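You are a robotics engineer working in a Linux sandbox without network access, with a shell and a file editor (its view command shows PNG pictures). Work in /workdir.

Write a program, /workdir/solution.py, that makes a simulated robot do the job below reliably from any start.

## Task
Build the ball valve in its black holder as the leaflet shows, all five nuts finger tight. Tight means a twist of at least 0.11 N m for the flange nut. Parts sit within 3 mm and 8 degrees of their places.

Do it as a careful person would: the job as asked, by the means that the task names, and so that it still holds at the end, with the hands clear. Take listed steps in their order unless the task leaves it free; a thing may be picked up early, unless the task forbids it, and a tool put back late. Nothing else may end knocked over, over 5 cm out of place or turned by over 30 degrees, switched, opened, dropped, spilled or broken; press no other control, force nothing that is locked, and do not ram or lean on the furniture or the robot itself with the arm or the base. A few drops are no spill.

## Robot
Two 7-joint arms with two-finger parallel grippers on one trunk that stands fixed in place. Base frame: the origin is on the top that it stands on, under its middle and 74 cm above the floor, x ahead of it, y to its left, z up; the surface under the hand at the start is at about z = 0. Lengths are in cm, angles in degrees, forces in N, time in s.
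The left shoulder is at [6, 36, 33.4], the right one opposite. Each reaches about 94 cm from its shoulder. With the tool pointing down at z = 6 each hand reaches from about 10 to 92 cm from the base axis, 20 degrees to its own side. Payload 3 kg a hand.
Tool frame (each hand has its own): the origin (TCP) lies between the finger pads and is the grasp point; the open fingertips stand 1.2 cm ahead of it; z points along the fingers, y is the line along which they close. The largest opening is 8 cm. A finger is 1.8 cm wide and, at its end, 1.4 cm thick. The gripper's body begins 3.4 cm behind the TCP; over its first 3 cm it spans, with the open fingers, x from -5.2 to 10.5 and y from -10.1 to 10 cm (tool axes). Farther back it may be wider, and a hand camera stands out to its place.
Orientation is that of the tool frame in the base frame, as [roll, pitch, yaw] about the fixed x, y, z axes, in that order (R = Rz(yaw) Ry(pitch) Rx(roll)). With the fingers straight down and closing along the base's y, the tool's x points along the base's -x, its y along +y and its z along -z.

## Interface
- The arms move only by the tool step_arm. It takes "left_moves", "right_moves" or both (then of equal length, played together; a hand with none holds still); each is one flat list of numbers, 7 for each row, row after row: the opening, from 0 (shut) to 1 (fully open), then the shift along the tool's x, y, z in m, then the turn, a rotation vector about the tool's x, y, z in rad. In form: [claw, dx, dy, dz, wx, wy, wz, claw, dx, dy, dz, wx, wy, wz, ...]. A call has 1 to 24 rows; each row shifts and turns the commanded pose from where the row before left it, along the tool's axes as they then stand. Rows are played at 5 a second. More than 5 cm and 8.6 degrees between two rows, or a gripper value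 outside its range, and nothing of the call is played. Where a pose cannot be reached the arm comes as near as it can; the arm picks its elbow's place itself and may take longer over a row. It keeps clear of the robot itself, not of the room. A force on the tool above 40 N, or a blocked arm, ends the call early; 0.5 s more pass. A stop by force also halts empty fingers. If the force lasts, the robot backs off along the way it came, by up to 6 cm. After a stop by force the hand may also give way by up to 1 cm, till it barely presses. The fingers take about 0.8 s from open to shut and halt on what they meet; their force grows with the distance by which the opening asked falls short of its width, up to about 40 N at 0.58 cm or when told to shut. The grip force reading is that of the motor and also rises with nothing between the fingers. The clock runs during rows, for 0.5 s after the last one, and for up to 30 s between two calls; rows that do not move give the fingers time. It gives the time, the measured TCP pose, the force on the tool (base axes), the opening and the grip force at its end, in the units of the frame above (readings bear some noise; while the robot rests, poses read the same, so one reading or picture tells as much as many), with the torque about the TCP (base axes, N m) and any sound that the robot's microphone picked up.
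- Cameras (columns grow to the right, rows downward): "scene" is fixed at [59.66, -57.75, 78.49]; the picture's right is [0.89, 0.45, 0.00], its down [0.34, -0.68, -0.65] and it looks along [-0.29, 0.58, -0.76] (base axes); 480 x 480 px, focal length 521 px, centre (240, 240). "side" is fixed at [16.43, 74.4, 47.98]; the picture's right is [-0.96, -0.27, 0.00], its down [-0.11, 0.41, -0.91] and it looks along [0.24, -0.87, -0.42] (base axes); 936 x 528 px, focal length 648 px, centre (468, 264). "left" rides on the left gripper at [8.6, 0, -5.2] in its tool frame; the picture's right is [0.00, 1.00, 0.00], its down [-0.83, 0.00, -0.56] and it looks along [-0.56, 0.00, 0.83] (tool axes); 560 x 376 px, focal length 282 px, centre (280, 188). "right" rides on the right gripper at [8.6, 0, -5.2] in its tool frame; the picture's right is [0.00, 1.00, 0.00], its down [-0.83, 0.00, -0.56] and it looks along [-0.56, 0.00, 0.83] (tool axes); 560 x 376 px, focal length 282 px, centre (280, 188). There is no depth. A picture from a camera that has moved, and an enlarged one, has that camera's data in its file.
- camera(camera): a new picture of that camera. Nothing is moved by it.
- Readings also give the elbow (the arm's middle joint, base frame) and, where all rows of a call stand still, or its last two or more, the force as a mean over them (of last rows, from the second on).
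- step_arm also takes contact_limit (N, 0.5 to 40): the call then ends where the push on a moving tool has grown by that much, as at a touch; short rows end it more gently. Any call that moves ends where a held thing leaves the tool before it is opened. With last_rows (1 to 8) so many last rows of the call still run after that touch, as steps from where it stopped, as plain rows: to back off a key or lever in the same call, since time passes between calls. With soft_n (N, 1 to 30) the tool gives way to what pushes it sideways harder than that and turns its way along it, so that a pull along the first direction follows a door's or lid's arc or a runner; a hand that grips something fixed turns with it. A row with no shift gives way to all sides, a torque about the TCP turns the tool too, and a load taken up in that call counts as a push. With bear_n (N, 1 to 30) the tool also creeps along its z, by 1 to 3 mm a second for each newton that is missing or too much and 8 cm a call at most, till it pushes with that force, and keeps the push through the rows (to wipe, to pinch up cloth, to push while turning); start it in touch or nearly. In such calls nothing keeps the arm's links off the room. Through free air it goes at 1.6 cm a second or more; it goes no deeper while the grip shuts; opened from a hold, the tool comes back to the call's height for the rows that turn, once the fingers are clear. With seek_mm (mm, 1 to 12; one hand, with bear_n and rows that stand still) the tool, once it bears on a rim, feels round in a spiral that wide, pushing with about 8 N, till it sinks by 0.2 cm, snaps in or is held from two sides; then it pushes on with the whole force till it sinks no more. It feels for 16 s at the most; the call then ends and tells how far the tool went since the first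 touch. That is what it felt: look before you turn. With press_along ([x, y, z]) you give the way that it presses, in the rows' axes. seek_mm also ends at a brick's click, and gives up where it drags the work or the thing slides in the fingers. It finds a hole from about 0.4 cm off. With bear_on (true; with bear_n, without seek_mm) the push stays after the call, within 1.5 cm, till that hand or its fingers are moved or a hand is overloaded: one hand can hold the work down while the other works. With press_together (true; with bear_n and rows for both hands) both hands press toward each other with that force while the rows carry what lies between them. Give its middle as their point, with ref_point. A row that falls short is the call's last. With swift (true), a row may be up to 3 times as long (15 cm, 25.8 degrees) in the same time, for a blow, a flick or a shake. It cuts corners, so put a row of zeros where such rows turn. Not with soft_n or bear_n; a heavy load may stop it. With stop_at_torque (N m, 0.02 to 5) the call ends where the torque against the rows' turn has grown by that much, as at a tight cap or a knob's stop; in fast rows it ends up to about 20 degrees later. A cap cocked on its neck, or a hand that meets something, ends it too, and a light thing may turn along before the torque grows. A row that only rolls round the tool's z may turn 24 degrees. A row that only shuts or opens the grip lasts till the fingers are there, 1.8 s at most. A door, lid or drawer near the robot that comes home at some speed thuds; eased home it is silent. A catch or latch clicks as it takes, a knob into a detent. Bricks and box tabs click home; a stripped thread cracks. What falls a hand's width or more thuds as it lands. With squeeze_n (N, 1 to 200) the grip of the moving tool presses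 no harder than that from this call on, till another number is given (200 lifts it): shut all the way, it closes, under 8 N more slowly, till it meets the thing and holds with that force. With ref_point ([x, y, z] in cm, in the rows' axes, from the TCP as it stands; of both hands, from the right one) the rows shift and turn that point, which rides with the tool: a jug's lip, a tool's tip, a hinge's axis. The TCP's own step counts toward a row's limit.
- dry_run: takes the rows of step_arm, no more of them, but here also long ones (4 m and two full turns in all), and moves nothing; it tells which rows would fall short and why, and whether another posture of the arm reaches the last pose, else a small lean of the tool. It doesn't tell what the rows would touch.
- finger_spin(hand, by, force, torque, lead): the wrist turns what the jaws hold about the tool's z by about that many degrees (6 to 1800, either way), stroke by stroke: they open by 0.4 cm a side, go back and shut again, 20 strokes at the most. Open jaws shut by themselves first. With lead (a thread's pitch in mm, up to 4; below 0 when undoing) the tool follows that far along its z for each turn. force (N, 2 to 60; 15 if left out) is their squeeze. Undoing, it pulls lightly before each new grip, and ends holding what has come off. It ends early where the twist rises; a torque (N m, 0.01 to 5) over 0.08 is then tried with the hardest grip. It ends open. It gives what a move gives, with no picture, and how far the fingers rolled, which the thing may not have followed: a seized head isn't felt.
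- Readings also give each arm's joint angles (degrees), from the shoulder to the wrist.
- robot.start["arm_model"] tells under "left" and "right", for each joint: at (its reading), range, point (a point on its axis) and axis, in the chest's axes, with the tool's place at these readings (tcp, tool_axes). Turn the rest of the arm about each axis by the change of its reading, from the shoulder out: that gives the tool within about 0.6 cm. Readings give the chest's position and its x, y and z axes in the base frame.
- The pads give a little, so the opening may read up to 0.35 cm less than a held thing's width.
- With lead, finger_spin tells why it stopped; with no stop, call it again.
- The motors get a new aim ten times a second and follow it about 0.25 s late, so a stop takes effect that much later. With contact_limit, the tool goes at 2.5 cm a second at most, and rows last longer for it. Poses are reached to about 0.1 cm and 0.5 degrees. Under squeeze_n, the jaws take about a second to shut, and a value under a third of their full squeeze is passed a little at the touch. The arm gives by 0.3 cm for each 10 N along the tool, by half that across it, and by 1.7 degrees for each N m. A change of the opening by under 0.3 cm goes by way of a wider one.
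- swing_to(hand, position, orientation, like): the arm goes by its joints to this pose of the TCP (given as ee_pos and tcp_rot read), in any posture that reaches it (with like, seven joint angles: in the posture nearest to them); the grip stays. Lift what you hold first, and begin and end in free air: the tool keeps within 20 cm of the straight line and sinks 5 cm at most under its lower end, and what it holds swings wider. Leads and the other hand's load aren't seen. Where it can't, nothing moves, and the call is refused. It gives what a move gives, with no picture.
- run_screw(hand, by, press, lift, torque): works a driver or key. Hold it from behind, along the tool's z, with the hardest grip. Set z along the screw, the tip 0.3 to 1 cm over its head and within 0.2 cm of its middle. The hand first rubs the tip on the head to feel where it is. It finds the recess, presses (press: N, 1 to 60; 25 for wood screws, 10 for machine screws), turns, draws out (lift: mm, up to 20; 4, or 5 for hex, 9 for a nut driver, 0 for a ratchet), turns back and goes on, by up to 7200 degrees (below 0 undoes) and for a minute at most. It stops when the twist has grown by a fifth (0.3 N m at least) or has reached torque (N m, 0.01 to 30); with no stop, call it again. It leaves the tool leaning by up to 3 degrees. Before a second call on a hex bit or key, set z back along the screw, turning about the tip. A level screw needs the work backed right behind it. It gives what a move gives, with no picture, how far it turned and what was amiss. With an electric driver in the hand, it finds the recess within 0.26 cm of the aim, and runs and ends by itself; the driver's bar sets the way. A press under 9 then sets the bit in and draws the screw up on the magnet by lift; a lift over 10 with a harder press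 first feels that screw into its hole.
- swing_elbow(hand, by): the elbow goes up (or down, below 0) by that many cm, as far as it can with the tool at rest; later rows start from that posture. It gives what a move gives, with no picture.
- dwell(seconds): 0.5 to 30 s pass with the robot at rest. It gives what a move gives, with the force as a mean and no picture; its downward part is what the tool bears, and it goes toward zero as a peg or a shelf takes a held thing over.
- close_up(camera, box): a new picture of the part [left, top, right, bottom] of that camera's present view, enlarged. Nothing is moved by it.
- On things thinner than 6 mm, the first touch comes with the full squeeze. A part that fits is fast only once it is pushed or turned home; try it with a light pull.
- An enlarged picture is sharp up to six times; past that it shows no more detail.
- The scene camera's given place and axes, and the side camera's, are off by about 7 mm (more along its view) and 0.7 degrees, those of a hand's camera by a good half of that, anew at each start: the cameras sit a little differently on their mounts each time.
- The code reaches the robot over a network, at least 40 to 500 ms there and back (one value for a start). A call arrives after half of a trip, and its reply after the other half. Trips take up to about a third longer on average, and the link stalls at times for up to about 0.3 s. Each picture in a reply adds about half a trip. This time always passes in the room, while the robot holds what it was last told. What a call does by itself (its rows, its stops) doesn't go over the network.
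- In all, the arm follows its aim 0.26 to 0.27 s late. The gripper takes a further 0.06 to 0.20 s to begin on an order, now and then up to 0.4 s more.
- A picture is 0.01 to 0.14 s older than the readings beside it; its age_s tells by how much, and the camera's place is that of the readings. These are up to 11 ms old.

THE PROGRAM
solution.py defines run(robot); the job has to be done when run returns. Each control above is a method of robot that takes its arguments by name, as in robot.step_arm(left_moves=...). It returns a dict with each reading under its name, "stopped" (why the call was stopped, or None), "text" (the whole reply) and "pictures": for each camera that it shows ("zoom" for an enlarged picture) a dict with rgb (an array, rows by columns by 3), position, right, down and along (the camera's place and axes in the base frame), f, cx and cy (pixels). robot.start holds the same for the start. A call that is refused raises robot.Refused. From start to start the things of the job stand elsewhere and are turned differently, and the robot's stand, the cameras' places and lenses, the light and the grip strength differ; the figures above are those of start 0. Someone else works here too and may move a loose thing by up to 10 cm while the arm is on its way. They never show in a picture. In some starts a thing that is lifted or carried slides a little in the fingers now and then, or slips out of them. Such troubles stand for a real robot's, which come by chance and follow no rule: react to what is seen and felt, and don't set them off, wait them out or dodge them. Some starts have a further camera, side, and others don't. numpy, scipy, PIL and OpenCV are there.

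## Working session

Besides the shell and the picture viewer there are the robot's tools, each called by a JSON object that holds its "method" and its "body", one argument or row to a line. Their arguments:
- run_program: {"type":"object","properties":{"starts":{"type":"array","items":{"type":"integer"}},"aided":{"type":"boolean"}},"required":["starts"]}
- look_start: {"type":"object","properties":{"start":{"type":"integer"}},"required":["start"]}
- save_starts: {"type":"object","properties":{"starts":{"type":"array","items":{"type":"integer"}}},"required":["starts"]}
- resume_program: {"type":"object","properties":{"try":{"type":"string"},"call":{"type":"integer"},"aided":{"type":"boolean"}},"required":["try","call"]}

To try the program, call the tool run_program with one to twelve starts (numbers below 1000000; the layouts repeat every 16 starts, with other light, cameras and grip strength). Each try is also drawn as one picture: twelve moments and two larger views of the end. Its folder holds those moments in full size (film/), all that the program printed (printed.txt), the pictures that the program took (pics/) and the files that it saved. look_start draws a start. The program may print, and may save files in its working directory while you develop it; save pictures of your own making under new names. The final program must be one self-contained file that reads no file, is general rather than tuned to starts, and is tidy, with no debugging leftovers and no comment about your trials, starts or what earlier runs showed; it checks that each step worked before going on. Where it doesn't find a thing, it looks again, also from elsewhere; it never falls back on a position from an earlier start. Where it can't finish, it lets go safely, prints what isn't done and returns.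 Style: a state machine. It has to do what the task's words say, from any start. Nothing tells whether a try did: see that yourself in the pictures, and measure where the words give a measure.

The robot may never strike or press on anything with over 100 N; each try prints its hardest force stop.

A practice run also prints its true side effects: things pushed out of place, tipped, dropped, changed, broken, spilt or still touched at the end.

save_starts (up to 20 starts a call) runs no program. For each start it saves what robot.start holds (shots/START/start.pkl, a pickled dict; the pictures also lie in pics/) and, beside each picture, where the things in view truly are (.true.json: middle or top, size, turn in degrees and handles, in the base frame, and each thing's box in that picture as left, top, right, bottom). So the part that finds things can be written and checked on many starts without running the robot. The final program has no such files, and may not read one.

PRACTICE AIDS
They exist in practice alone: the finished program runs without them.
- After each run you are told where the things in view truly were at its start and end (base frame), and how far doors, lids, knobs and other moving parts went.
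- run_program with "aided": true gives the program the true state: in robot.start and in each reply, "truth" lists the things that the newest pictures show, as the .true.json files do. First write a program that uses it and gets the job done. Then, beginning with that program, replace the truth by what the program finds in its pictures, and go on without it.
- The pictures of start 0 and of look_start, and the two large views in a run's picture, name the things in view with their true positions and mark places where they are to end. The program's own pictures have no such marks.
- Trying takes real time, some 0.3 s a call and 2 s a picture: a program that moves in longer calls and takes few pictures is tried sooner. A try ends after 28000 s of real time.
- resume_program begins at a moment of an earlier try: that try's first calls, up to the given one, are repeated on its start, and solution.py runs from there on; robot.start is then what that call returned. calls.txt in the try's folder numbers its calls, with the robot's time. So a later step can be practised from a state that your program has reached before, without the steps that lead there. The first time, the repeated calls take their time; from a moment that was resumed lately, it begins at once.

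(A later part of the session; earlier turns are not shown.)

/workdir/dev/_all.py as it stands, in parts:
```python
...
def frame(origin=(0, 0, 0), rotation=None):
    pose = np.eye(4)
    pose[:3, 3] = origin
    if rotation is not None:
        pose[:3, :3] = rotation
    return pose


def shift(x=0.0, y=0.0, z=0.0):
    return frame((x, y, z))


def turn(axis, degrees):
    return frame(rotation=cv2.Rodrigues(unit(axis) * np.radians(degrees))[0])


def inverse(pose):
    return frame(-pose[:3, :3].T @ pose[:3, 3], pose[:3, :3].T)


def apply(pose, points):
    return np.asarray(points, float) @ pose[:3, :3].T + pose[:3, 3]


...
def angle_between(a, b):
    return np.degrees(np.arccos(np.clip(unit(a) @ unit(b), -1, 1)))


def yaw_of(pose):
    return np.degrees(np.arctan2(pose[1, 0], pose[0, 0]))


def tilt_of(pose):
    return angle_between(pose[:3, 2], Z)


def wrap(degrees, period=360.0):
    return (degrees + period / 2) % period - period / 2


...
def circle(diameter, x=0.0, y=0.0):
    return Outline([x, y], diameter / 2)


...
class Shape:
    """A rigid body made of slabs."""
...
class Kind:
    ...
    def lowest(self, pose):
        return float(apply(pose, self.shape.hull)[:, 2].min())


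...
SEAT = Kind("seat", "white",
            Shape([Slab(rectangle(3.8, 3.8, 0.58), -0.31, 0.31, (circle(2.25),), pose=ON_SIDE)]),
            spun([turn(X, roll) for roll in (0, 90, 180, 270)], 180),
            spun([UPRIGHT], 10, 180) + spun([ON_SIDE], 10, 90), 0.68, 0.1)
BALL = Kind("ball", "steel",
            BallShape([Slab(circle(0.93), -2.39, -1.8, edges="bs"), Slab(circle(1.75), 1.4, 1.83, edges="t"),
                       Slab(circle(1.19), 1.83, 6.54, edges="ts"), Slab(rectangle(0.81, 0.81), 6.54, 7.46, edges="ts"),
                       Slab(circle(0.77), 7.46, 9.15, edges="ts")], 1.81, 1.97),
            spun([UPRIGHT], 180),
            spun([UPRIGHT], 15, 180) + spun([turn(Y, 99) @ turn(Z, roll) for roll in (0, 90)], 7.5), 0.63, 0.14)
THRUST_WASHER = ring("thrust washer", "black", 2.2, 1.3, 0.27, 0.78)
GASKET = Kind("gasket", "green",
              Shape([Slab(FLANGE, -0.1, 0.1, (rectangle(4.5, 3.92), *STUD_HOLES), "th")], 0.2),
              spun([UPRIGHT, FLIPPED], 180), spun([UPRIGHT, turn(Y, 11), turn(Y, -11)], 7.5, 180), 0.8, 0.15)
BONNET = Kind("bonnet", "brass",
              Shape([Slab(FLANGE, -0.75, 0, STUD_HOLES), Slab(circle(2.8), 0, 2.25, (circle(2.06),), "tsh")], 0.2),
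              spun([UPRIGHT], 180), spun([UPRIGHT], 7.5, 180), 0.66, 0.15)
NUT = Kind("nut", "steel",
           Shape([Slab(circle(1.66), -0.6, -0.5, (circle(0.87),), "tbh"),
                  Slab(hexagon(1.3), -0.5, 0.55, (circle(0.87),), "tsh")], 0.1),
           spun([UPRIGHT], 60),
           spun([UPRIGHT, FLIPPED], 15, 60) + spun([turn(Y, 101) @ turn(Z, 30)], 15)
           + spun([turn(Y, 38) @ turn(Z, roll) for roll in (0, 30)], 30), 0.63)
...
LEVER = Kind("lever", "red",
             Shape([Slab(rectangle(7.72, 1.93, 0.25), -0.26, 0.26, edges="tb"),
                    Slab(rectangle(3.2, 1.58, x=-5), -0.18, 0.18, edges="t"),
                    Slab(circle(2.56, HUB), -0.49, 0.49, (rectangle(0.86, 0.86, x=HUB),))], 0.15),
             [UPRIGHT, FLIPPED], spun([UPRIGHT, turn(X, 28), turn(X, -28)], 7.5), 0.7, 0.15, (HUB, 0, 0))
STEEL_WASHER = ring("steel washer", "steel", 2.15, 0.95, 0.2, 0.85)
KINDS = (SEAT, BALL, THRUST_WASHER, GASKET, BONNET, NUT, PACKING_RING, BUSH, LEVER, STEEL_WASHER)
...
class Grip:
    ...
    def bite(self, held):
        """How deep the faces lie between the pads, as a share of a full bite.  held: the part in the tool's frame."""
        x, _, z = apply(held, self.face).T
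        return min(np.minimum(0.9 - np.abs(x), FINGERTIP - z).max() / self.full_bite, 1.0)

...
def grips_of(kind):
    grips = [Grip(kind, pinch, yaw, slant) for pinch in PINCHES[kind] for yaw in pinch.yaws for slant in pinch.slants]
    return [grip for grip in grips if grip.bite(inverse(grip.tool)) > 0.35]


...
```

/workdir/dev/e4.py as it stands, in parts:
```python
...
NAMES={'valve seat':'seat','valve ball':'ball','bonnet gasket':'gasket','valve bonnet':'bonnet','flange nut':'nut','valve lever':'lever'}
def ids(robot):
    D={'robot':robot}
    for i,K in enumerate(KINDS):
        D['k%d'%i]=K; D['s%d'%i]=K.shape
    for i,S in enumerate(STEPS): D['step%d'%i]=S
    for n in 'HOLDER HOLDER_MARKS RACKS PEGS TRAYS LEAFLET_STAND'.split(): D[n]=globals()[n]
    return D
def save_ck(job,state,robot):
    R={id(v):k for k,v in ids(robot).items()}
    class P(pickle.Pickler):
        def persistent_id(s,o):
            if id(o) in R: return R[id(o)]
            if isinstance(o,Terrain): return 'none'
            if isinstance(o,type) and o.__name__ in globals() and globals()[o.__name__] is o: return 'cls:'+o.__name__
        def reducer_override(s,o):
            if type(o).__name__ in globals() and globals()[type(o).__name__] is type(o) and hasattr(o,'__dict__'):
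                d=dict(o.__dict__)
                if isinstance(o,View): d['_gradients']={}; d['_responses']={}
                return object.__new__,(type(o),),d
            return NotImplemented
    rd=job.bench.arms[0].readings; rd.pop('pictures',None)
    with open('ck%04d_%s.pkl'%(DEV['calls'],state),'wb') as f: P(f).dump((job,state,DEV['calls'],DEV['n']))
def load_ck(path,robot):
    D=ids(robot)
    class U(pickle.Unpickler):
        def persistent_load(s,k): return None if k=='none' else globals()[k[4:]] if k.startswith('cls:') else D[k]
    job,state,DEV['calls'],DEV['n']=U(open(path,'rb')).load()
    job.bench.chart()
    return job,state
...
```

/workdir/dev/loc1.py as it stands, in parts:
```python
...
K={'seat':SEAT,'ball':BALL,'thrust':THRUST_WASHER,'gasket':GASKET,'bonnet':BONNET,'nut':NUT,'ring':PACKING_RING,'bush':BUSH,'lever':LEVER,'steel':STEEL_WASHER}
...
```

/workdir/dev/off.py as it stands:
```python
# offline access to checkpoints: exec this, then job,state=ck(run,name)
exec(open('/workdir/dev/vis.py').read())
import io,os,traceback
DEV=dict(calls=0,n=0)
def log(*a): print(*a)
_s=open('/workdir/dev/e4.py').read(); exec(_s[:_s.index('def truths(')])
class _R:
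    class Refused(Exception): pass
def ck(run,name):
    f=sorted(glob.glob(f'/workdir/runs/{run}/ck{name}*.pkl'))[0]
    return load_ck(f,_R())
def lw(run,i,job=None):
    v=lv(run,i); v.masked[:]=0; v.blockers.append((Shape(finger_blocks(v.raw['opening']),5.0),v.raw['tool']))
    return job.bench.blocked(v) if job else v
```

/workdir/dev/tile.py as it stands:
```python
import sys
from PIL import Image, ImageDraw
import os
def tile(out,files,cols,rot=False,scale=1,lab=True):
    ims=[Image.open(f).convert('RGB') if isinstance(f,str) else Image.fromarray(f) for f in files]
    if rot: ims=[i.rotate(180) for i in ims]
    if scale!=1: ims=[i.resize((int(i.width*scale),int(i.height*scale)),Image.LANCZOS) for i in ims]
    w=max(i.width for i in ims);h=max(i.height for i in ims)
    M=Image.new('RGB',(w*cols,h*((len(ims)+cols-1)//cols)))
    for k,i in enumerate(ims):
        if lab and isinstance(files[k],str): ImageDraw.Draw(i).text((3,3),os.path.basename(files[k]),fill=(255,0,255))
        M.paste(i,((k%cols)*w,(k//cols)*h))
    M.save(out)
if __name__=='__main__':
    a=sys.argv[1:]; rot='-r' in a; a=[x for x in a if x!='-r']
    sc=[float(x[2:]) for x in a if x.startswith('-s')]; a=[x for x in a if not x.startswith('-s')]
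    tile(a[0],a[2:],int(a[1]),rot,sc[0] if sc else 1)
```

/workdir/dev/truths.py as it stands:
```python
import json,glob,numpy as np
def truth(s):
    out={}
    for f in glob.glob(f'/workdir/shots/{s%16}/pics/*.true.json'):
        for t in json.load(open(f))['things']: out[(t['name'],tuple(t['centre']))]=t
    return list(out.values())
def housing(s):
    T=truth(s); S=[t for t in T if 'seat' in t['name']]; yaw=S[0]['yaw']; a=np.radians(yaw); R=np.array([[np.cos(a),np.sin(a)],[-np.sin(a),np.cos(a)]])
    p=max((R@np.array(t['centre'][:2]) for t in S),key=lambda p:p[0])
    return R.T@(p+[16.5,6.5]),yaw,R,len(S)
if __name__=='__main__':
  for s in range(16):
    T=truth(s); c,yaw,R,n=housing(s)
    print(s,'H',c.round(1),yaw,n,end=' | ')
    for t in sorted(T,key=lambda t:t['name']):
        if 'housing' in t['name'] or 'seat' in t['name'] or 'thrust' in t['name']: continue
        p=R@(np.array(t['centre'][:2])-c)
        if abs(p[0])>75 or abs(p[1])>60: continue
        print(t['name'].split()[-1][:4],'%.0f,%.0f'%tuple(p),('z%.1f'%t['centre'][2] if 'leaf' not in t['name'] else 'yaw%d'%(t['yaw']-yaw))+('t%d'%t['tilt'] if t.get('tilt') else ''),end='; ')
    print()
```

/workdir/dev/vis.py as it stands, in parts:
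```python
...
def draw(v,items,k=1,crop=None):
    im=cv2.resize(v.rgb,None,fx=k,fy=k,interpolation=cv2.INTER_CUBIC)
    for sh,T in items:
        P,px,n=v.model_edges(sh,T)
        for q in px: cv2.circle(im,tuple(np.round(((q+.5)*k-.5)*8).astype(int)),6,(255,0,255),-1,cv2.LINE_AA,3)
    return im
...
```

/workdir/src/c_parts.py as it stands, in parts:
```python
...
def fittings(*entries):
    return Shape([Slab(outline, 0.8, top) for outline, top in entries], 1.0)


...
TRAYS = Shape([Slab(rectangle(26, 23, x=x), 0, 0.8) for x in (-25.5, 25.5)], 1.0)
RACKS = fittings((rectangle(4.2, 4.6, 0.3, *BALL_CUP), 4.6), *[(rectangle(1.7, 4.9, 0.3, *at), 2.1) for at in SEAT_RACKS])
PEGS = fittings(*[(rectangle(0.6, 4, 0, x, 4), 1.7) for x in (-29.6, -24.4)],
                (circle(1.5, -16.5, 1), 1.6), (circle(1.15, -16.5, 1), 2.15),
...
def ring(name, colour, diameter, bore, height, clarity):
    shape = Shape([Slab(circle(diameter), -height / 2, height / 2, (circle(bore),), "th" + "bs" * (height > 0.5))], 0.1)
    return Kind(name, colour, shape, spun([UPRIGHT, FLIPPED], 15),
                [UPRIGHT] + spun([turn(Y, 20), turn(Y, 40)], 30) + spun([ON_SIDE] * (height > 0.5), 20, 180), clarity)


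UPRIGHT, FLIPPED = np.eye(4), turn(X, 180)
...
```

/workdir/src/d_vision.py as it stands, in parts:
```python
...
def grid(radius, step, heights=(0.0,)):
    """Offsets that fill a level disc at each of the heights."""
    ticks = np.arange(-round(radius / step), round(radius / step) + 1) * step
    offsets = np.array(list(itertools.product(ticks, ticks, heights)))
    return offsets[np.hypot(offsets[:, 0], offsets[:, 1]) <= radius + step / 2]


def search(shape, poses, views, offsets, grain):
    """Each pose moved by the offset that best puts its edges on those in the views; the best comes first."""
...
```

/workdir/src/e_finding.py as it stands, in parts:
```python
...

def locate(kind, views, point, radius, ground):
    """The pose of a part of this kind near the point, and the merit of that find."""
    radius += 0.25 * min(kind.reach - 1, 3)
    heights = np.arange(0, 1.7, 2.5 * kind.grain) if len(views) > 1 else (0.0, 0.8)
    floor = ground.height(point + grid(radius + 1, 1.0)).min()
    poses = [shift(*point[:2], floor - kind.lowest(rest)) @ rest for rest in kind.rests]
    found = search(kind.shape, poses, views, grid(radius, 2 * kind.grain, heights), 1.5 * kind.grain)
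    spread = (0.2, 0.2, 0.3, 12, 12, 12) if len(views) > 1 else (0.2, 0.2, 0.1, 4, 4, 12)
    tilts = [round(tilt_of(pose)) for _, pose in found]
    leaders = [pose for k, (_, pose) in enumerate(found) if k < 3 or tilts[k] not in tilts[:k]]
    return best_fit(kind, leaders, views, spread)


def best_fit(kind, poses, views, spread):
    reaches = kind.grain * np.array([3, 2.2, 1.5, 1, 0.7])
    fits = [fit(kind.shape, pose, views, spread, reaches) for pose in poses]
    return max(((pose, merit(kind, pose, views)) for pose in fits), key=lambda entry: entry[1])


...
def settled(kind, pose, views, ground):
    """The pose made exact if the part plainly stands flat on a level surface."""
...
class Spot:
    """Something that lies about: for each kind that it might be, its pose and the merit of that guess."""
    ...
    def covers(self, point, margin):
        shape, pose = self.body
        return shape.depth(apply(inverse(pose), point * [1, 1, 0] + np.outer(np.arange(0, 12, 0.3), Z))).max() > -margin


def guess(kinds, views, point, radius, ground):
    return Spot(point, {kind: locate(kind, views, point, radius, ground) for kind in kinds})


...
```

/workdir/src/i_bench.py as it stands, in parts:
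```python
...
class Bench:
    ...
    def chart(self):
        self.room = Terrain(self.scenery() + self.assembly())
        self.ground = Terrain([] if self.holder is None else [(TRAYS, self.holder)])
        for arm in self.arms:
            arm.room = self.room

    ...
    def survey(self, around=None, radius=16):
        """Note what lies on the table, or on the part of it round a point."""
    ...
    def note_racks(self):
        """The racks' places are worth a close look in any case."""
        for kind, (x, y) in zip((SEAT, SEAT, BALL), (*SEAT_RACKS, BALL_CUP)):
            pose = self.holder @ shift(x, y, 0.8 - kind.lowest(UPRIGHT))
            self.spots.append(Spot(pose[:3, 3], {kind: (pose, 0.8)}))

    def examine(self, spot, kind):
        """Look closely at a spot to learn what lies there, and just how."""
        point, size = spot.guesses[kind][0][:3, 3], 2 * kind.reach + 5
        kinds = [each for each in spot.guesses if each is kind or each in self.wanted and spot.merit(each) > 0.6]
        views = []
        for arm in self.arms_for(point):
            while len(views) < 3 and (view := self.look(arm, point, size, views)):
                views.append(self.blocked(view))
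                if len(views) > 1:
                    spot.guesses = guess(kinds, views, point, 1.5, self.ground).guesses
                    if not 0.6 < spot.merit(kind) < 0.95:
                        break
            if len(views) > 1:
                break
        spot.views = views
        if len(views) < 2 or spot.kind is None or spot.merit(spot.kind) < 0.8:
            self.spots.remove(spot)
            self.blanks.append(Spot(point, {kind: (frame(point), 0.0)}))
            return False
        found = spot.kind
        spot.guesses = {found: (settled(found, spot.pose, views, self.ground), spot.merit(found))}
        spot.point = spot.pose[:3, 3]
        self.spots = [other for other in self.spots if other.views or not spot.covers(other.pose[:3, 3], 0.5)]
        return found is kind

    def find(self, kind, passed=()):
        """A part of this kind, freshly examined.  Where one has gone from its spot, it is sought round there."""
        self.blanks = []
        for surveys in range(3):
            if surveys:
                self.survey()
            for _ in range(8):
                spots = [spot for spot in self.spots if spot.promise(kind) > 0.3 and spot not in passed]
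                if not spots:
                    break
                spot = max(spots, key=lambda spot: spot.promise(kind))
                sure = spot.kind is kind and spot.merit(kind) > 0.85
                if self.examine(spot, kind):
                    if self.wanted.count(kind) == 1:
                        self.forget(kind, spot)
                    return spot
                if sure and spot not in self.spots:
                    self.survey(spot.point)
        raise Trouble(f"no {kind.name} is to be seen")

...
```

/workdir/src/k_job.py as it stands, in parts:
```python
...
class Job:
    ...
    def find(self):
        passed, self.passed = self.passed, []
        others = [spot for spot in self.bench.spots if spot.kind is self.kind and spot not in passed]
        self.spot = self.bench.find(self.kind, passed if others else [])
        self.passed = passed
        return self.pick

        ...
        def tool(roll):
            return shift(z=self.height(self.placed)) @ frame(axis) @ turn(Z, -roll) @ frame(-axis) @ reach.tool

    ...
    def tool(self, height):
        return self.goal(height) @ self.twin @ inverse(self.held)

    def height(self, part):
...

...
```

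```bash
cd /workdir
grep " tighten" runs/017_start4/log.txt | awk '{printf "%s:%s:%s ",$4,$5,$6} NR==23||NR==31||NR==55||NR==70||NR==86{print ""}'; echo; sed -n '680,706p' runs/017_start4/calls.txt | cut -c1-150 | head -8
```

```text
-31.9:0.0:1.28 -33.7:0.01:1.28 -35.6:0.06:1.28 -37.5:0.01:1.28 -39.7:0.03:1.28 -41.7:-0.02:1.28 -43.6:0.03:1.28 -45.7:0.02:1.28 -47.5:0.01:1.28 -49.7:0.03:1.28 -51.7:-0.03:1.28 -53.7:-0.01:1.28 -55.5:0.02:1.28 -57.5:0.04:1.28 -59.8:-0.01:1.28 -37.5:0.07:1.28 -39.5:0.08:1.28 -41.5:0.1:1.28 -43.7:0.14:1.28 -45.4:0.13:1.28 -47.4:0.17:1.28 -49.5:0.18:1.28 -51.3:0.29:1.28 
144.1:0.06:1.24 142.1:0.07:1.24 140.3:0.08:1.24 138.5:0.11:1.24 136.3:0.12:1.24 134.2:0.14:1.24 132.5:0.16:1.24 130.4:0.2:1.24 
87.9:-0.02:1.26 86.2:0.03:1.26 84.2:0.02:1.26 82.1:0.0:1.26 79.9:0.02:1.26 77.8:-0.05:1.26 76.1:0.0:1.26 73.8:0.01:1.26 72.1:0.01:1.26 70.0:0.02:1.26 68.1:-0.02:1.26 66.0:0.0:1.26 64.0:-0.03:1.26 62.0:0.0:1.26 60.2:0.04:1.26 80.5:0.07:1.24 78.6:0.05:1.24 76.6:0.09:1.24 74.7:0.07:1.24 72.4:0.1:1.24 70.5:0.1:1.24 68.7:0.11:1.25 66.6:0.18:1.25 64.6:0.2:1.25 
98.2:0.0:1.27 96.2:-0.01:1.27 94.0:0.01:1.27 92.2:0.04:1.27 90.2:0.02:1.27 87.9:0.0:1.27 86.1:0.03:1.27 84.0:-0.01:1.27 82.2:-0.01:1.27 79.9:-0.04:1.27 78.1:0.0:1.27 76.0:-0.03:1.27 74.0:0.01:1.27 72.2:-0.03:1.27 70.2:0.01:1.27 
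71.0:0.06:1.29 69.0:0.12:1.29 67.2:0.09:1.3 65.2:0.15:1.3 63.2:0.12:1.3 61.2:0.14:1.3 59.1:0.13:1.28 57.3:0.18:1.33 55.2:0.13:1.34 53.5:0.15:1.34 50.9:0.07:1.37 49.1:0.11:1.37 47.3:0.11:1.38 45.3:0.13:1.38 43.2:0.08:1.39 66.1:0.2:1.24 
-179.7:0.03:1.23 178.3:0.03:1.23 176.4:0.04:1.23 174.2:0.03:1.23 172.2:0.04:1.23 170.3:0.03:1.23 168.3:0.04:1.23 166.1:0.04:1.23 164.5:0.07:1.23 162.5:0.04:1.23 160.3:0.05:1.23 158.2:0.04:1.23 156.5:0.06:1.23 154.4:0.05:1.23 152.2:0.05:1.23 -171.1:0.03:1.26 -173.2:0.06:1.26 -175.2:0.02:1.26 -177.4:0.05:1.26 -179.1:0.03:1.26 179.0:0.02:1.26 176.8:0.07:1.26 174.9:0.05:1.26 172.9:0.02:1.26 171.0:0.04:1.26 168.8:0.07:1.26 166.9:0.05:1.26 165.0:0.06:1.26 163.0:0.0:1.26 160.8:0.04:1.26 -157.7:0.03:1.26 -159.9:0.05:1.26 -161.8:0.06:1.26 -163.8:0.1:1.26 -165.8:0.05:1.26 -168.1:0.07:1.26 -170.0:0.05:1.26 -172.0:0.02:1.26 -174.0:0.07:1.26 -175.9:0.04:1.26 -178.1:0.02:1.26 -179.9:0.07:1.26 178.1:0.04:1.26 176.2:0.05:1.26 174.1:0.01:1.26 -152.8:0.05:1.27 -154.8:0.08:1.27 -156.9:0.08:1.27 -159.0:0.07:1.27 -161.0:0.06:1.27 -162.9:0.06:1.27 -165.1:0.06:1.27 -166.9:0.05:1.26 -168.8:0.03:1.26 -170.9:0.08:1.26 -173.0:0.08:1.26 -175.1:0.09:1.26 -176.7:0.11:1.26 -178.9:0.07:1.26 178.9:0.12:1.26 -151.6:0.07:1.26 -153.5:0.06:1.26 -155.4:0.06:1.26 -157.3:0.06:1.26 -159.5:0.07:1.26 -161.4:0.06:1.26 -163.3:0.04:1.26 -165.4:0.08:1.29 -167.5:0.04:1.29 -169.1:0.18:1.27 -171.2:0.16:1.28 -173.2:0.2:1.31 
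680 1277.0 s step_arm
681 1278.0 s step_arm
682 1279.5 s step_arm
683 1280.5 s step_arm
684 1281.8 s step_arm
685 1283.2 s step_arm
686 1284.6 s step_arm
687 1286.0 s step_arm
```

```bash
cd /workdir; export OMP_NUM_THREADS=1; cat > dev/exset.py <<'E'
exec(open('/workdir/dev/off.py').read())
import re
cv2.setNumThreads(1)
KN={k.name:k for k in KINDS}
def cases(runs):
    for run in runs:
        f=sorted(glob.glob(f'/workdir/runs/{run}/ck*.pkl'))
        if len(f)<2: continue
        job,_=load_ck(f[1],_R()); b=job.bench; b.built={}
        for l in open(f'/workdir/runs/{run}/log.txt'):
            m=re.search(r'examine (.*?) (True|False) \[(.*?)\] \[(.*?)\]',l)
            if not m or not m[3]: continue
            ids=[int(x) for x in m[3].split(',')]
            if not all(os.path.exists(f'/workdir/runs/{run}/v{i:03d}.pkl') for i in ids): continue
            V=[lw(run,i,job) for i in ids]; point=V[0].raw['point']
            T=[t for v in V for t in v.raw['truth'] or [] if NAMES.get(t['name'],t['name']) in KN and np.linalg.norm((np.array(t['centre'])-point)[:2])<(3.6 if 'lever' in t['name'] or 'ball' in t['name'] else 2)]
            yield run,ids,KN[m[1]],V,point,(T[0] if T else None),b
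def centre_of(kind,T):
    return apply(T,{BALL:(0,0,3.4),BONNET:(0,0,.78),LEVER:(-2.37,0,0)}.get(kind,(0,0,0)))
def judge(kind,T,t):
    e=centre_of(kind,T)-t['centre']; per={SEAT:180,BALL:180,GASKET:180,BONNET:180,LEVER:360,NUT:60}.get(kind)
    ey=wrap(yaw_of(T)-t['yaw']-(30 if kind is NUT else 0),per) if per and t['tilt']<20 else 0
    return e,ey,min(abs(tilt_of(T)-t['tilt']),abs(180-tilt_of(T)-t['tilt']))
E
cat > dev/t3.py <<'E'
exec(open('/workdir/dev/exset.py').read())
ims=[]
for run,ids,kind,V,point,t,b in cases(['017_start0','017_start9']):
    if ids[0] in ((34,36) if run[-1]=='0' else (49,)):
        T,w=locate(kind,V,point,1.5,b.ground)
        Tt=frame(np.array(t['centre'])-(3.4*Z if kind is BALL else 0))@turn(Z,t['yaw']); Tt,wt=best_fit(kind,[Tt],V,(.2,.2,.2,3,3,3))
        print(run,ids,kind.name,w,judge(kind,T,t),'true',wt,point,[round(angle_between(v.eye-point,Z)) for v in V],round(angle_between(V[0].eye-point,V[1].eye-point)))
        ims+=[np.ascontiguousarray(draw(v,[(kind.shape,T)])[::-1,::-1]) for v in V]
tile('v/a.png',ims,4)
E
python3 dev/t3.py
```

```text
017_start0 [34, 35] ball 0.99918971523164 (array([ 0.022, -0.072,  0.018]), np.float64(53.734364504353096), np.float64(0.4930560975309395)) true 1.196795978858783 [22.764  5.385  2.81 ] [2, 35] 33
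017_start0 [36, 37, 38] seat 0.7673602002123804 (array([ 0.012, -0.126,  0.724]), np.float64(-1.2687677731104827), np.float64(0.5583753090584398)) true 1.1370966559724696 [29.546 17.495  2.7  ] [18, 34, 34] 46Traceback (most recent call last):
  File "/workdir/dev/t3.py", line 3, in <module>
    for run,ids,kind,V,point,t,b in cases(['017_start0','017_start9']):
                                    ~~~~~^^^^^^^^^^^^^^^^^^^^^^^^^^^^^
  File "<string>", line 9, in cases
  File "<string>", line 27, in load_ck
TypeError: 'list' object is not callable
```

View /workdir/v/a.png

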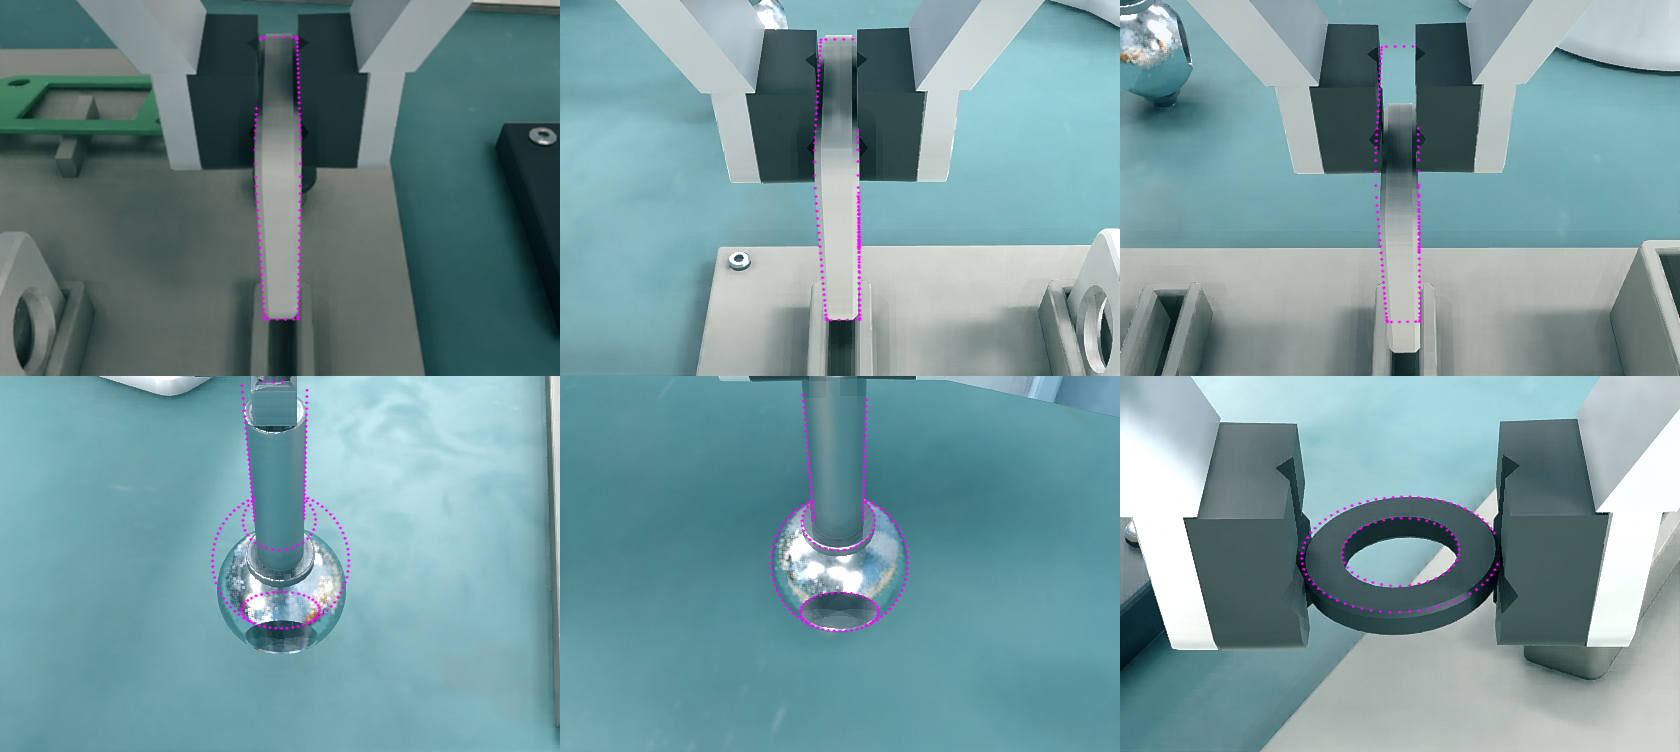

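```bash
cd /workdir; export OMP_NUM_THREADS=1; sed -i 's/def ids(robot)/def idmap(robot)/; s/ids(robot)\.items/idmap(robot).items/; s/D=ids(robot)/D=idmap(robot)/' dev/e4.py; python3 - <<'E'
from dev.sub import sub
s=open('src/e_finding.py').read()
a=s.index('def locate('); b=s.index('def best_fit(')
s=s[:a]+'''def locate(kind, views, point, radius, ground, thorough=False):
    """The pose of a part of this kind near the point, and the merit of that find."""
    radius += 0.25 * min(kind.reach - 1, 3)
    heights = np.arange(0, 1.7, 2.5 * kind.grain) if len(views) > 1 else (0.0, 0.8)
    floor = ground.height(point + grid(radius + 1, 1.0)).min()
    poses = [shift(*point[:2], floor - kind.lowest(rest)) @ rest for rest in kind.rests]
    spread = (0.2, 0.2, 0.3, 12, 12, 12) if len(views) > 1 else (0.2, 0.2, 0.1, 4, 4, 12)
    leaders = []
    for band in ([0.0], [0.8], heights) if thorough else (heights,):
        offsets = grid(radius, kind.grain * (2 if len(band) > 1 else 1.2), band)
        found = search(kind.shape, poses, views, offsets, 1.5 * kind.grain)
        tilts = [round(tilt_of(pose)) for _, pose in found]
        leaders += [pose for k, (_, pose) in enumerate(found) if k < 3 or tilts[k] not in tilts[:k]]
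    pose, worth = best_fit(kind, leaders, views, spread)
    if thorough:
        poses = [frame(pose[:3, 3], rest[:3, :3]) for rest in kind.rests]
        found = search(kind.shape, poses, views, grid(0.12, 0.06, (-0.1, 0, 0.1)), 0.6 * kind.grain)
        pose, worth = best_fit(kind, [pose] + [each for _, each in found[:4]], views, spread)
    return pose, worth


'''+s[b:]
open('src/e_finding.py','w').write(s)
E
cat > dev/t3.py <<'E'
exec(open('/workdir/dev/exset.py').read())
n=0;t0=time.time()
for run,ii,kind,V,point,t,b in cases(sys.argv[1:]):
    if t is None or NAMES.get(t['name'],t['name'])!=kind.name: continue
    for k in sorted({2,len(V)}):
        t1=time.time(); T,w=locate(kind,V[:k],point,1.5,b.ground,True); T=settled(kind,T,V[:k],b.ground); e,ey,et=judge(kind,T,t); n+=1
        bad=np.abs(e).max()>.16 or abs(ey)>4 or et>4 or w<.95
        if bad: print(run,ii[:k],kind.name,'%.2f'%w,e.round(2),'yaw %.0f tilt %.0f'%(ey,et),'%.1fs'%(time.time()-t1),[round(angle_between(v.eye-point,Z)) for v in V[:k]])
print(n,time.time()-t0)
E
python3 dev/t3.py 017_start0 017_start9 015_start8 > /tmp/o1 & python3 dev/t3.py 017_start4 015_start0 015_start4 > /tmp/o2; wait; cat /tmp/o1 /tmp/o2
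```

```text
017_start9 [30, 31] ball 0.94 [-0.04 -0.03 -0.01] yaw -1 tilt 0 7.9s [2, 34]
017_start9 [68, 69] ball 0.94 [-0.02 -0.03 -0.02] yaw 1 tilt 0 8.3s [2, 34]
017_start9 [81, 82] thrust washer 1.09 [-0.04 -0.05 -0.1 ] yaw 0 tilt 4 2.4s [18, 34]
015_start8 [102, 103] seat 0.95 [-0.06 -0.02 -0.01] yaw 0 tilt 0 2.0s [34, 18]
25 135.59768772125244
017_start4 [54, 55] ball 1.10 [ 0.03 -0.08 -0.16] yaw 1 tilt 0 6.9s [2, 34]
017_start4 [185, 186] steel washer 1.08 [-0.01 -0.   -0.26] yaw 0 tilt 3 1.9s [34, 2]
017_start4 [194, 195] nut 1.12 [ 0.06 -0.06 -0.03] yaw 4 tilt 0 3.9s [18, 34]
34 140.5459017753601
```

```bash
cd /workdir; export OMP_NUM_THREADS=1; cat dev/loc1.py | head -30; cat > dev/t4.py <<'E'
exec(open('/workdir/dev/exset.py').read())
ims=[]
for run,ii,kind,V,point,t,b in cases(['017_start4','017_start9','015_start8']):
    if t is None or kind not in (THRUST_WASHER,STEEL_WASHER): continue
    for ed in ('th','thb'):
        sl=kind.shape.slabs[0]; K=replace(kind,shape=Shape([replace(sl,edges=ed)],.1))
        T,w=locate(K,V,point,1.5,b.ground,True); print(run,ii,kind.name,ed,'%.2f'%w,judge(kind,T,t))
    if len(ims)<8: ims+=[np.ascontiguousarray(draw(v,[(K.shape,T)])[::-1,::-1][60:316,130:430]) for v in V]
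tile('v/a.png',ims,4)
E
python3 dev/t4.py
```

```text
exec(open('/workdir/dev/vis.py').read())
C=pickle.load(open('dev/cal012.pkl','rb'))
K={'seat':SEAT,'ball':BALL,'thrust':THRUST_WASHER,'gasket':GASKET,'bonnet':BONNET,'nut':NUT,'ring':PACKING_RING,'bush':BUSH,'lever':LEVER,'steel':STEEL_WASHER}
def work(s):
    out=[]
    M,H=C[s]; tr=pickle.load(open(f'runs/012_start{s}/truth.pkl','rb')); ground=Terrain([(TRAYS,H)])
    for k,t in enumerate(tr):
        F=sorted(glob.glob(f'runs/012_start{s}/part_*_{k}_?.pkl'))
        if len(F)<2: continue
        V=[load(f) for f in F]
        for v in V: v.pose=v.reported@M[v.raw['hand']]; v.blockers=[(RACKS,H)]
        kind=K[F[0].split('_')[-3]]; c=np.array(t['centre']); R=turn(Z,t['yaw'])
        p=c.copy()
        if kind is LEVER: p=c+R[:3,0]*2.35
        if kind is BALL and t['tilt']>50: p=c+[-3.4,0,0]
        t0=time.time(); sp=guess(KINDS,V,p+[.3,-.2,0],1.0,ground); dt=time.time()-t0
        T=settled(kind,sp.guesses[kind][0],V,ground)
        cen=apply(T,{LEVER:[-2.35,0,0],BALL:[0,0,3.41],BONNET:[0,0,.78]}.get(kind,[0,0,0]))
        oth=sorted([q for q in KINDS if q is not kind],key=lambda q:-sp.merit(q))[:2]
        out.append('%d %-8s err %s tilt %.0f/%d merit %.2f | %s t %.1f sc %.0f'%(s,kind.name[:8],(cen-c).round(2),tilt_of(T),t['tilt'],sp.merit(kind),' '.join('%s %.2f'%(q.name[:4],sp.merit(q)) for q in oth),dt,V[0].scale(c)))
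    return '\n'.join(out)
from multiprocessing import Pool
cv2.setNumThreads(1)
print('\n'.join(Pool(2).map(work,(1,2,6,11),1)))
017_start4 [63, 64] thrust washer th 1.15 (array([-0.032, -0.017, -0.132]), 0, np.float64(1.857416276676942))
017_start4 [63, 64] thrust washer thb 1.10 (array([-0.025, -0.012, -0.105]), 0, np.float64(2.3995193742376832))
017_start4 [185, 186] steel washer th 1.08 (array([-0.009, -0.003, -0.257]), 0, np.float64(2.8649683290177124))
017_start4 [185, 186] steel washer thb 1.06 (array([-0.015, -0.005, -0.162]), 0, np.float64(3.5460135777063417))
017_start9 [81, 82] thrust washer th 1.09 (array([-0.04 , -0.046, -0.095]), 0, np.float64(4.367155028121439))
017_start9 [81, 82] thrust washer thb 1.09 (array([-0.03 , -0.042, -0.055]), 0, np.float64(3.0593823419484716))
015_start8 [140, 141] thrust washer th 1.18 (array([-0.013, -0.026, -0.086]), 0, np.float64(3.4907517952185945))
015_start8 [140, 141] thrust washer thb 1.10 (array([-0.007, -0.028, -0.068]), 0, np.float64(3.59308603779216))
015_start8 [166, 167] thrust washer th 0.48 (array([-0.031, -0.085,  0.158]), 0, np.float64(8.673009191409411))
015_start8 [166, 167] thrust washer thb 0.43 (array([-0.023, -0.097,  0.175]), 0, np.float64(8.766408021874433))
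015_start8 [184, 185] thrust washer th 0.47 (array([-0.046, -0.102,  0.222]), 0, np.float64(12.329134431314808))
015_start8 [184, 185] thrust washer thb 0.48 (array([-0.053, -0.108,  0.203]), 0, np.float64(11.132682623556613))
```

View /workdir/v/a.png

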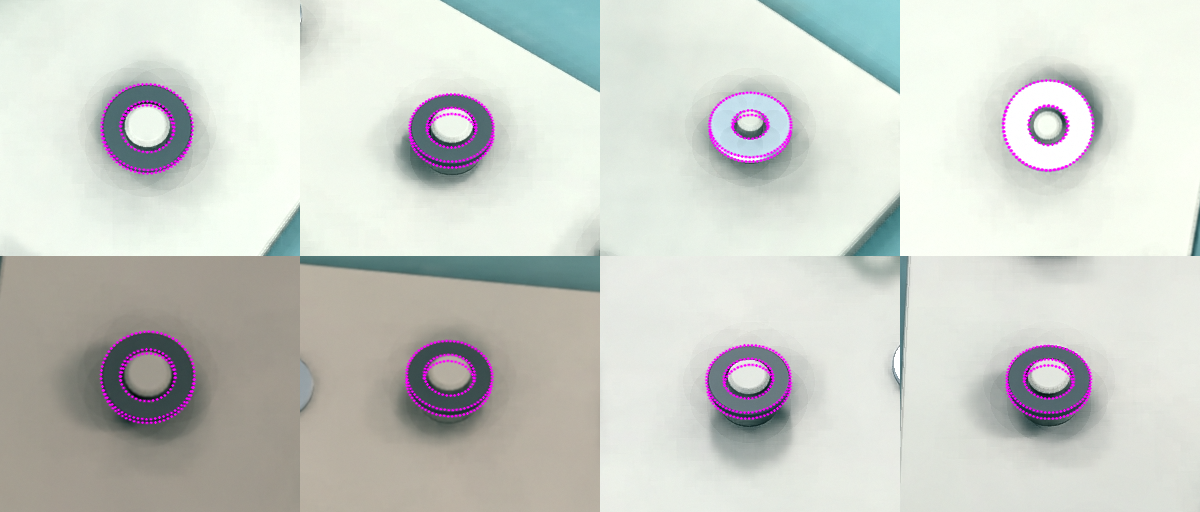

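```bash
cd /workdir; export OMP_NUM_THREADS=1; python3 - <<'E'
from dev.sub import sub
sub('src/c_parts.py','''"th" + "bs" * (height > 0.5))], 0.1)''','''"tbh" + "s" * (height > 0.5))], 0.1)''')
sub('src/c_parts.py','''PEGS = fittings(''','''SHOULDERS = fittings(*[(circle(2.7, -16.5, y), 1.6) for y in (1, 7.5)])  # the levels at which washers lie on their pegs
PEGS = fittings(''')
f='src/i_bench.py'
sub(f,'''[(TRAYS, self.holder)])
        for arm''','''[(TRAYS, self.holder), (SHOULDERS, self.holder)])
        for arm''')
sub(f,'''spot.guesses = guess(kinds, views, point, 1.5, self.ground).guesses''','''spot.guesses = {each: locate(each, views, point, 1.5, self.ground, each is kind) for each in kinds}''')
sub(f,'''            pose = self.holder @ shift(x, y, 0.8 - kind.lowest(UPRIGHT))
            self.spots.append(Spot(pose[:3, 3], {kind: (pose, 0.8)}))
''','''            pose = self.holder @ shift(x, y, 0.8 - kind.lowest(UPRIGHT))
            if kind in self.wanted and not any(spot.covers(pose[:3, 3], 1) for spot in self.spots):
                self.spots.append(Spot(pose[:3, 3], {kind: (pose, 0.8)}))
''')
sub(f,'''            if surveys:
                self.survey()
''','''            if surveys:
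                self.note_racks()
                self.survey()
''')
sub('dev/e4.py',"RACKS PEGS","RACKS SHOULDERS PEGS")
E
cat dev/plan4.py
```

```text
exec(open('/workdir/dev/plan2.py').read().split("if __name__")[0])
C=pickle.load(open('dev/cal012.pkl','rb'))
KK={'seat':SEAT,'ball':BALL,'thrust':THRUST_WASHER,'gasket':GASKET,'bonnet':BONNET,'nut':NUT,'ring':PACKING_RING,'bush':BUSH,'lever':LEVER,'steel':STEEL_WASHER}
def real(s):
    j=setup(s); b=j.bench; M,H=C[s]; tr=pickle.load(open(f'runs/012_start{s}/truth.pkl','rb'))
    for k,t in enumerate(tr):
        F=sorted(glob.glob(f'runs/012_start{s}/part_*_{k}_?.pkl'))
        if len(F)<2 or not t['tilt']: continue
        V=[load(f) for f in F]
        for v in V: v.pose=v.reported@M[v.raw['hand']]; v.blockers=[(RACKS,H)]
        K=KK[F[0].split('_')[-3]]; sp=min([x for x in b.spots if x.kind is K],key=lambda x:np.linalg.norm(x.point-t['centre']))
        p=sp.point if not(K is BALL and t['tilt']>50) else np.array(t['centre'])+[-3.4,0,0]
        sp.guesses={K:locate(K,V,p,1.,b.ground)}; sp.point=sp.pose[:3,3]
    return j
def walk(j,s):
    b=j.bench; out=[]; t0=time.time()
    while j.todo:
        K=j.kind; sp=[x for x in b.spots if x.kind is K]
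        if sp:
            sp=sp[0]; T=b.terrain(sp); P=plan(b,K,sp.pose,j.goals(),j.step.release,T); tag=''
            if not P: P=plan(b,K,sp.pose,b.resting_poses(K,b.arms_for(sp.point)[0],T),.5,T); tag='PUTDOWN'
            if tag or tilt_of(sp.pose)>2 or P[0].cost>2.5: out.append('%s t%d %s:%s'%(K.name[:4],tilt_of(sp.pose),tag,'%d/%.1f%s l%d'%(len(P),P[0].cost,P[0].arm.name[0],angle_between(P[0].tool[:3,2],-Z)) if P else 'NONE %s'%(sp.point.round())))
            b.spots.remove(sp)
        j.placed=j.goal(0)
        if K is NUT and j.step.on_stem:
            O=steadying_options(b,b.built[LEVER.shape][0],b.terrain(LEVER.shape)); out.append('steady '+str([(o.arm.name[0],int(round(angle_between(o.tool[:3,2],-Z))*np.sign(o.tool[2,0])),int(o.arm.chain.margin(o.joints))) for o in O[:4]]))
        j.tick_off()
    print(s,'%.0fs'%(time.time()-t0),' | '.join(out))
if __name__=='__main__':
    for s in [int(a) for a in sys.argv[1:]]: walk(real(s) if s in C else setup(s),s)
```

```bash
cd /workdir; export OMP_NUM_THREADS=1; cat dev/plan2.py | head -32; python3 - <<'E'
exec(open('/workdir/dev/vis.py').read())
for g in grips_of(NUT):
    a=g.tool[:3,2]; print(g.width,round(angle_between(a,-Z)),(g.tool[:3,3]).round(2),'bite %.2f'%g.bite(inverse(g.tool)),end=' | ')
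E
```

```text
exec(open('/workdir/dev/vis.py').read())
from truths import truth,housing
class R0:
    def __init__(s,n): s.start=pickle.load(open(f'/workdir/shots/{n}/start.pkl','rb'))
KN={k.name:k for k in KINDS}
def setup(s):
    j=Job(R0(s)); b=j.bench; c,yaw,R,n=housing(s); b.holder=shift(*c)@turn(Z,yaw)
    T=truth(s)
    if s in RUNS: 
        B=pickle.load(open(f'/workdir/runs/{RUNS[s]}/bench.pkl','rb')); b.leaflet=B['leaflet']; b.holder=B['holder']; T=B['truth']
    else:
        L=[t for t in T if 'leaflet' in t['name']][0]; b.leaflet=shift(*L['centre'][:2])@turn(Z,L['yaw'])@shift(y=-9.65)
    b.chart(); b.active=b.arms[0]
    for t in T:
        n=NAME.get(t['name'],t['name'])
        if n not in KN or np.linalg.norm(t['centre'])>100: continue
        K=KN[n]; A=turn(Z,t['yaw'])
        if t['tilt']>30 and K is not LEVER: A=A@turn(Y,t['tilt'])@turn(Z,30*(K is NUT))
        P=shift(*t['centre'][:2])@A
        if K is LEVER: P=P@shift(x=-HUB-4.95)
        if K is BALL: P=P@shift(z=-3.4)
        P[2,3]+=(t['foot_top_z'][0] if t['tilt']<60 else b.ground.height(P[:3,3]))-K.lowest(P)
        if K in(GASKET,LEVER,BONNET) and t['tilt']: P[2,3]=t['centre'][2]+(-.8 if K is BONNET else 0)
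        b.spots.append(Spot(P[:3,3],{K:(P,1.)}))
    return j
if __name__=='__main__':
  for s in [int(a) for a in sys.argv[1:]]:
    j=setup(s); b=j.bench; out=[]; t0=time.time()
    while j.todo:
        K=j.kind; sp=[x for x in b.spots if x.kind is K]
        if sp:
            sp=sp[0]; t1=time.time(); P=plan(b,K,sp.pose,j.goals(),j.step.release,b.terrain(sp))
1.3 40 [-0.3   0.    1.13] bite 0.93 | 1.3 30 [-0.13  0.    1.12] bite 1.00 | 1.3 20 [-0.07  0.    1.03] bite 1.00 | 1.3 10 [-0.03  0.    1.01] bite 1.00 | 1.3 0 [-0.  0.  1.] bite 1.00 | 1.3 10 [0.03 0.   1.01] bite 1.00 | 1.3 20 [0.07 0.   1.03] bite 1.00 | 1.3 30 [0.13 0.   1.12] bite 1.00 | 1.3 40 [0.3  0.   1.13] bite 0.93 | 1.5 40 [-0.26 -0.15  1.08] bite 0.99 | 1.5 30 [-0.11 -0.06  1.07] bite 1.00 | 1.5 20 [-0.06 -0.04  1.03] bite 1.00 | 1.5 10 [-0.03 -0.02  1.01] bite 1.00 | 1.5 0 [-0. -0.  1.] bite 1.00 | 1.5 10 [0.03 0.02 1.01] bite 1.00 | 1.5 20 [0.06 0.04 1.03] bite 1.00 | 1.5 30 [0.11 0.06 1.07] bite 1.00 | 1.5 40 [0.26 0.15 1.08] bite 0.99 | 1.66 135 [-0.57  0.   -0.67] bite 1.00 | 1.66 120 [-0.69  0.   -0.5 ] bite 0.92 | 1.66 100 [-0.79  0.   -0.24] bite 0.76 | 1.66 80 [-0.79  0.    0.04] bite 0.76 | 1.66 65 [-0.73  0.    0.24] bite 0.88 | 1.66 55 [-0.66  0.    0.36] bite 0.95 | 1.66 45 [-0.57  0.    0.47] bite 1.00 | 1.66 45 [0.57 0.   0.47] bite 1.00 | 1.66 55 [0.66 0.   0.36] bite 0.95 | 1.66 65 [0.73 0.   0.24] bite 0.88 | 1.66 80 [0.79 0.   0.04] bite 0.76 | 1.66 100 [ 0.79  0.   -0.24] bite 0.76 | 1.66 120 [ 0.69  0.   -0.5 ] bite 0.92 | 1.66 135 [ 0.57  0.   -0.67] bite 1.00 | 1.66 35 [-0.46  0.    0.56] bite 1.00 | 1.66 35 [0.46 0.   0.56] bite 1.00 | 1.66 135 [-0.49 -0.28 -0.67] bite 1.00 | 1.66 120 [-0.6  -0.35 -0.5 ] bite 0.92 | 1.66 100 [-0.68 -0.39 -0.24] bite 0.76 | 1.66 80 [-0.68 -0.39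  0.04] bite 0.76 | 1.66 65 [-0.63 -0.36  0.24] bite 0.88 | 1.66 55 [-0.57 -0.33  0.36] bite 0.95 | 1.66 45 [-0.49 -0.28  0.47] bite 1.00 | 1.66 45 [0.49 0.28 0.47] bite 1.00 | 1.66 55 [0.57 0.33 0.36] bite 0.95 | 1.66 65 [0.63 0.36 0.24] bite 0.88 | 1.66 80 [0.68 0.39 0.04] bite 0.76 | 1.66 100 [ 0.68  0.39 -0.24] bite 0.76 | 1.66 120 [ 0.6   0.35 -0.5 ] bite 0.92 | 1.66 135 [ 0.49  0.28 -0.67] bite 1.00 | 1.66 35 [-0.4  -0.23  0.56] bite 1.00 | 1.66 35 [0.4  0.23 0.56] bite 1.00 | 
```

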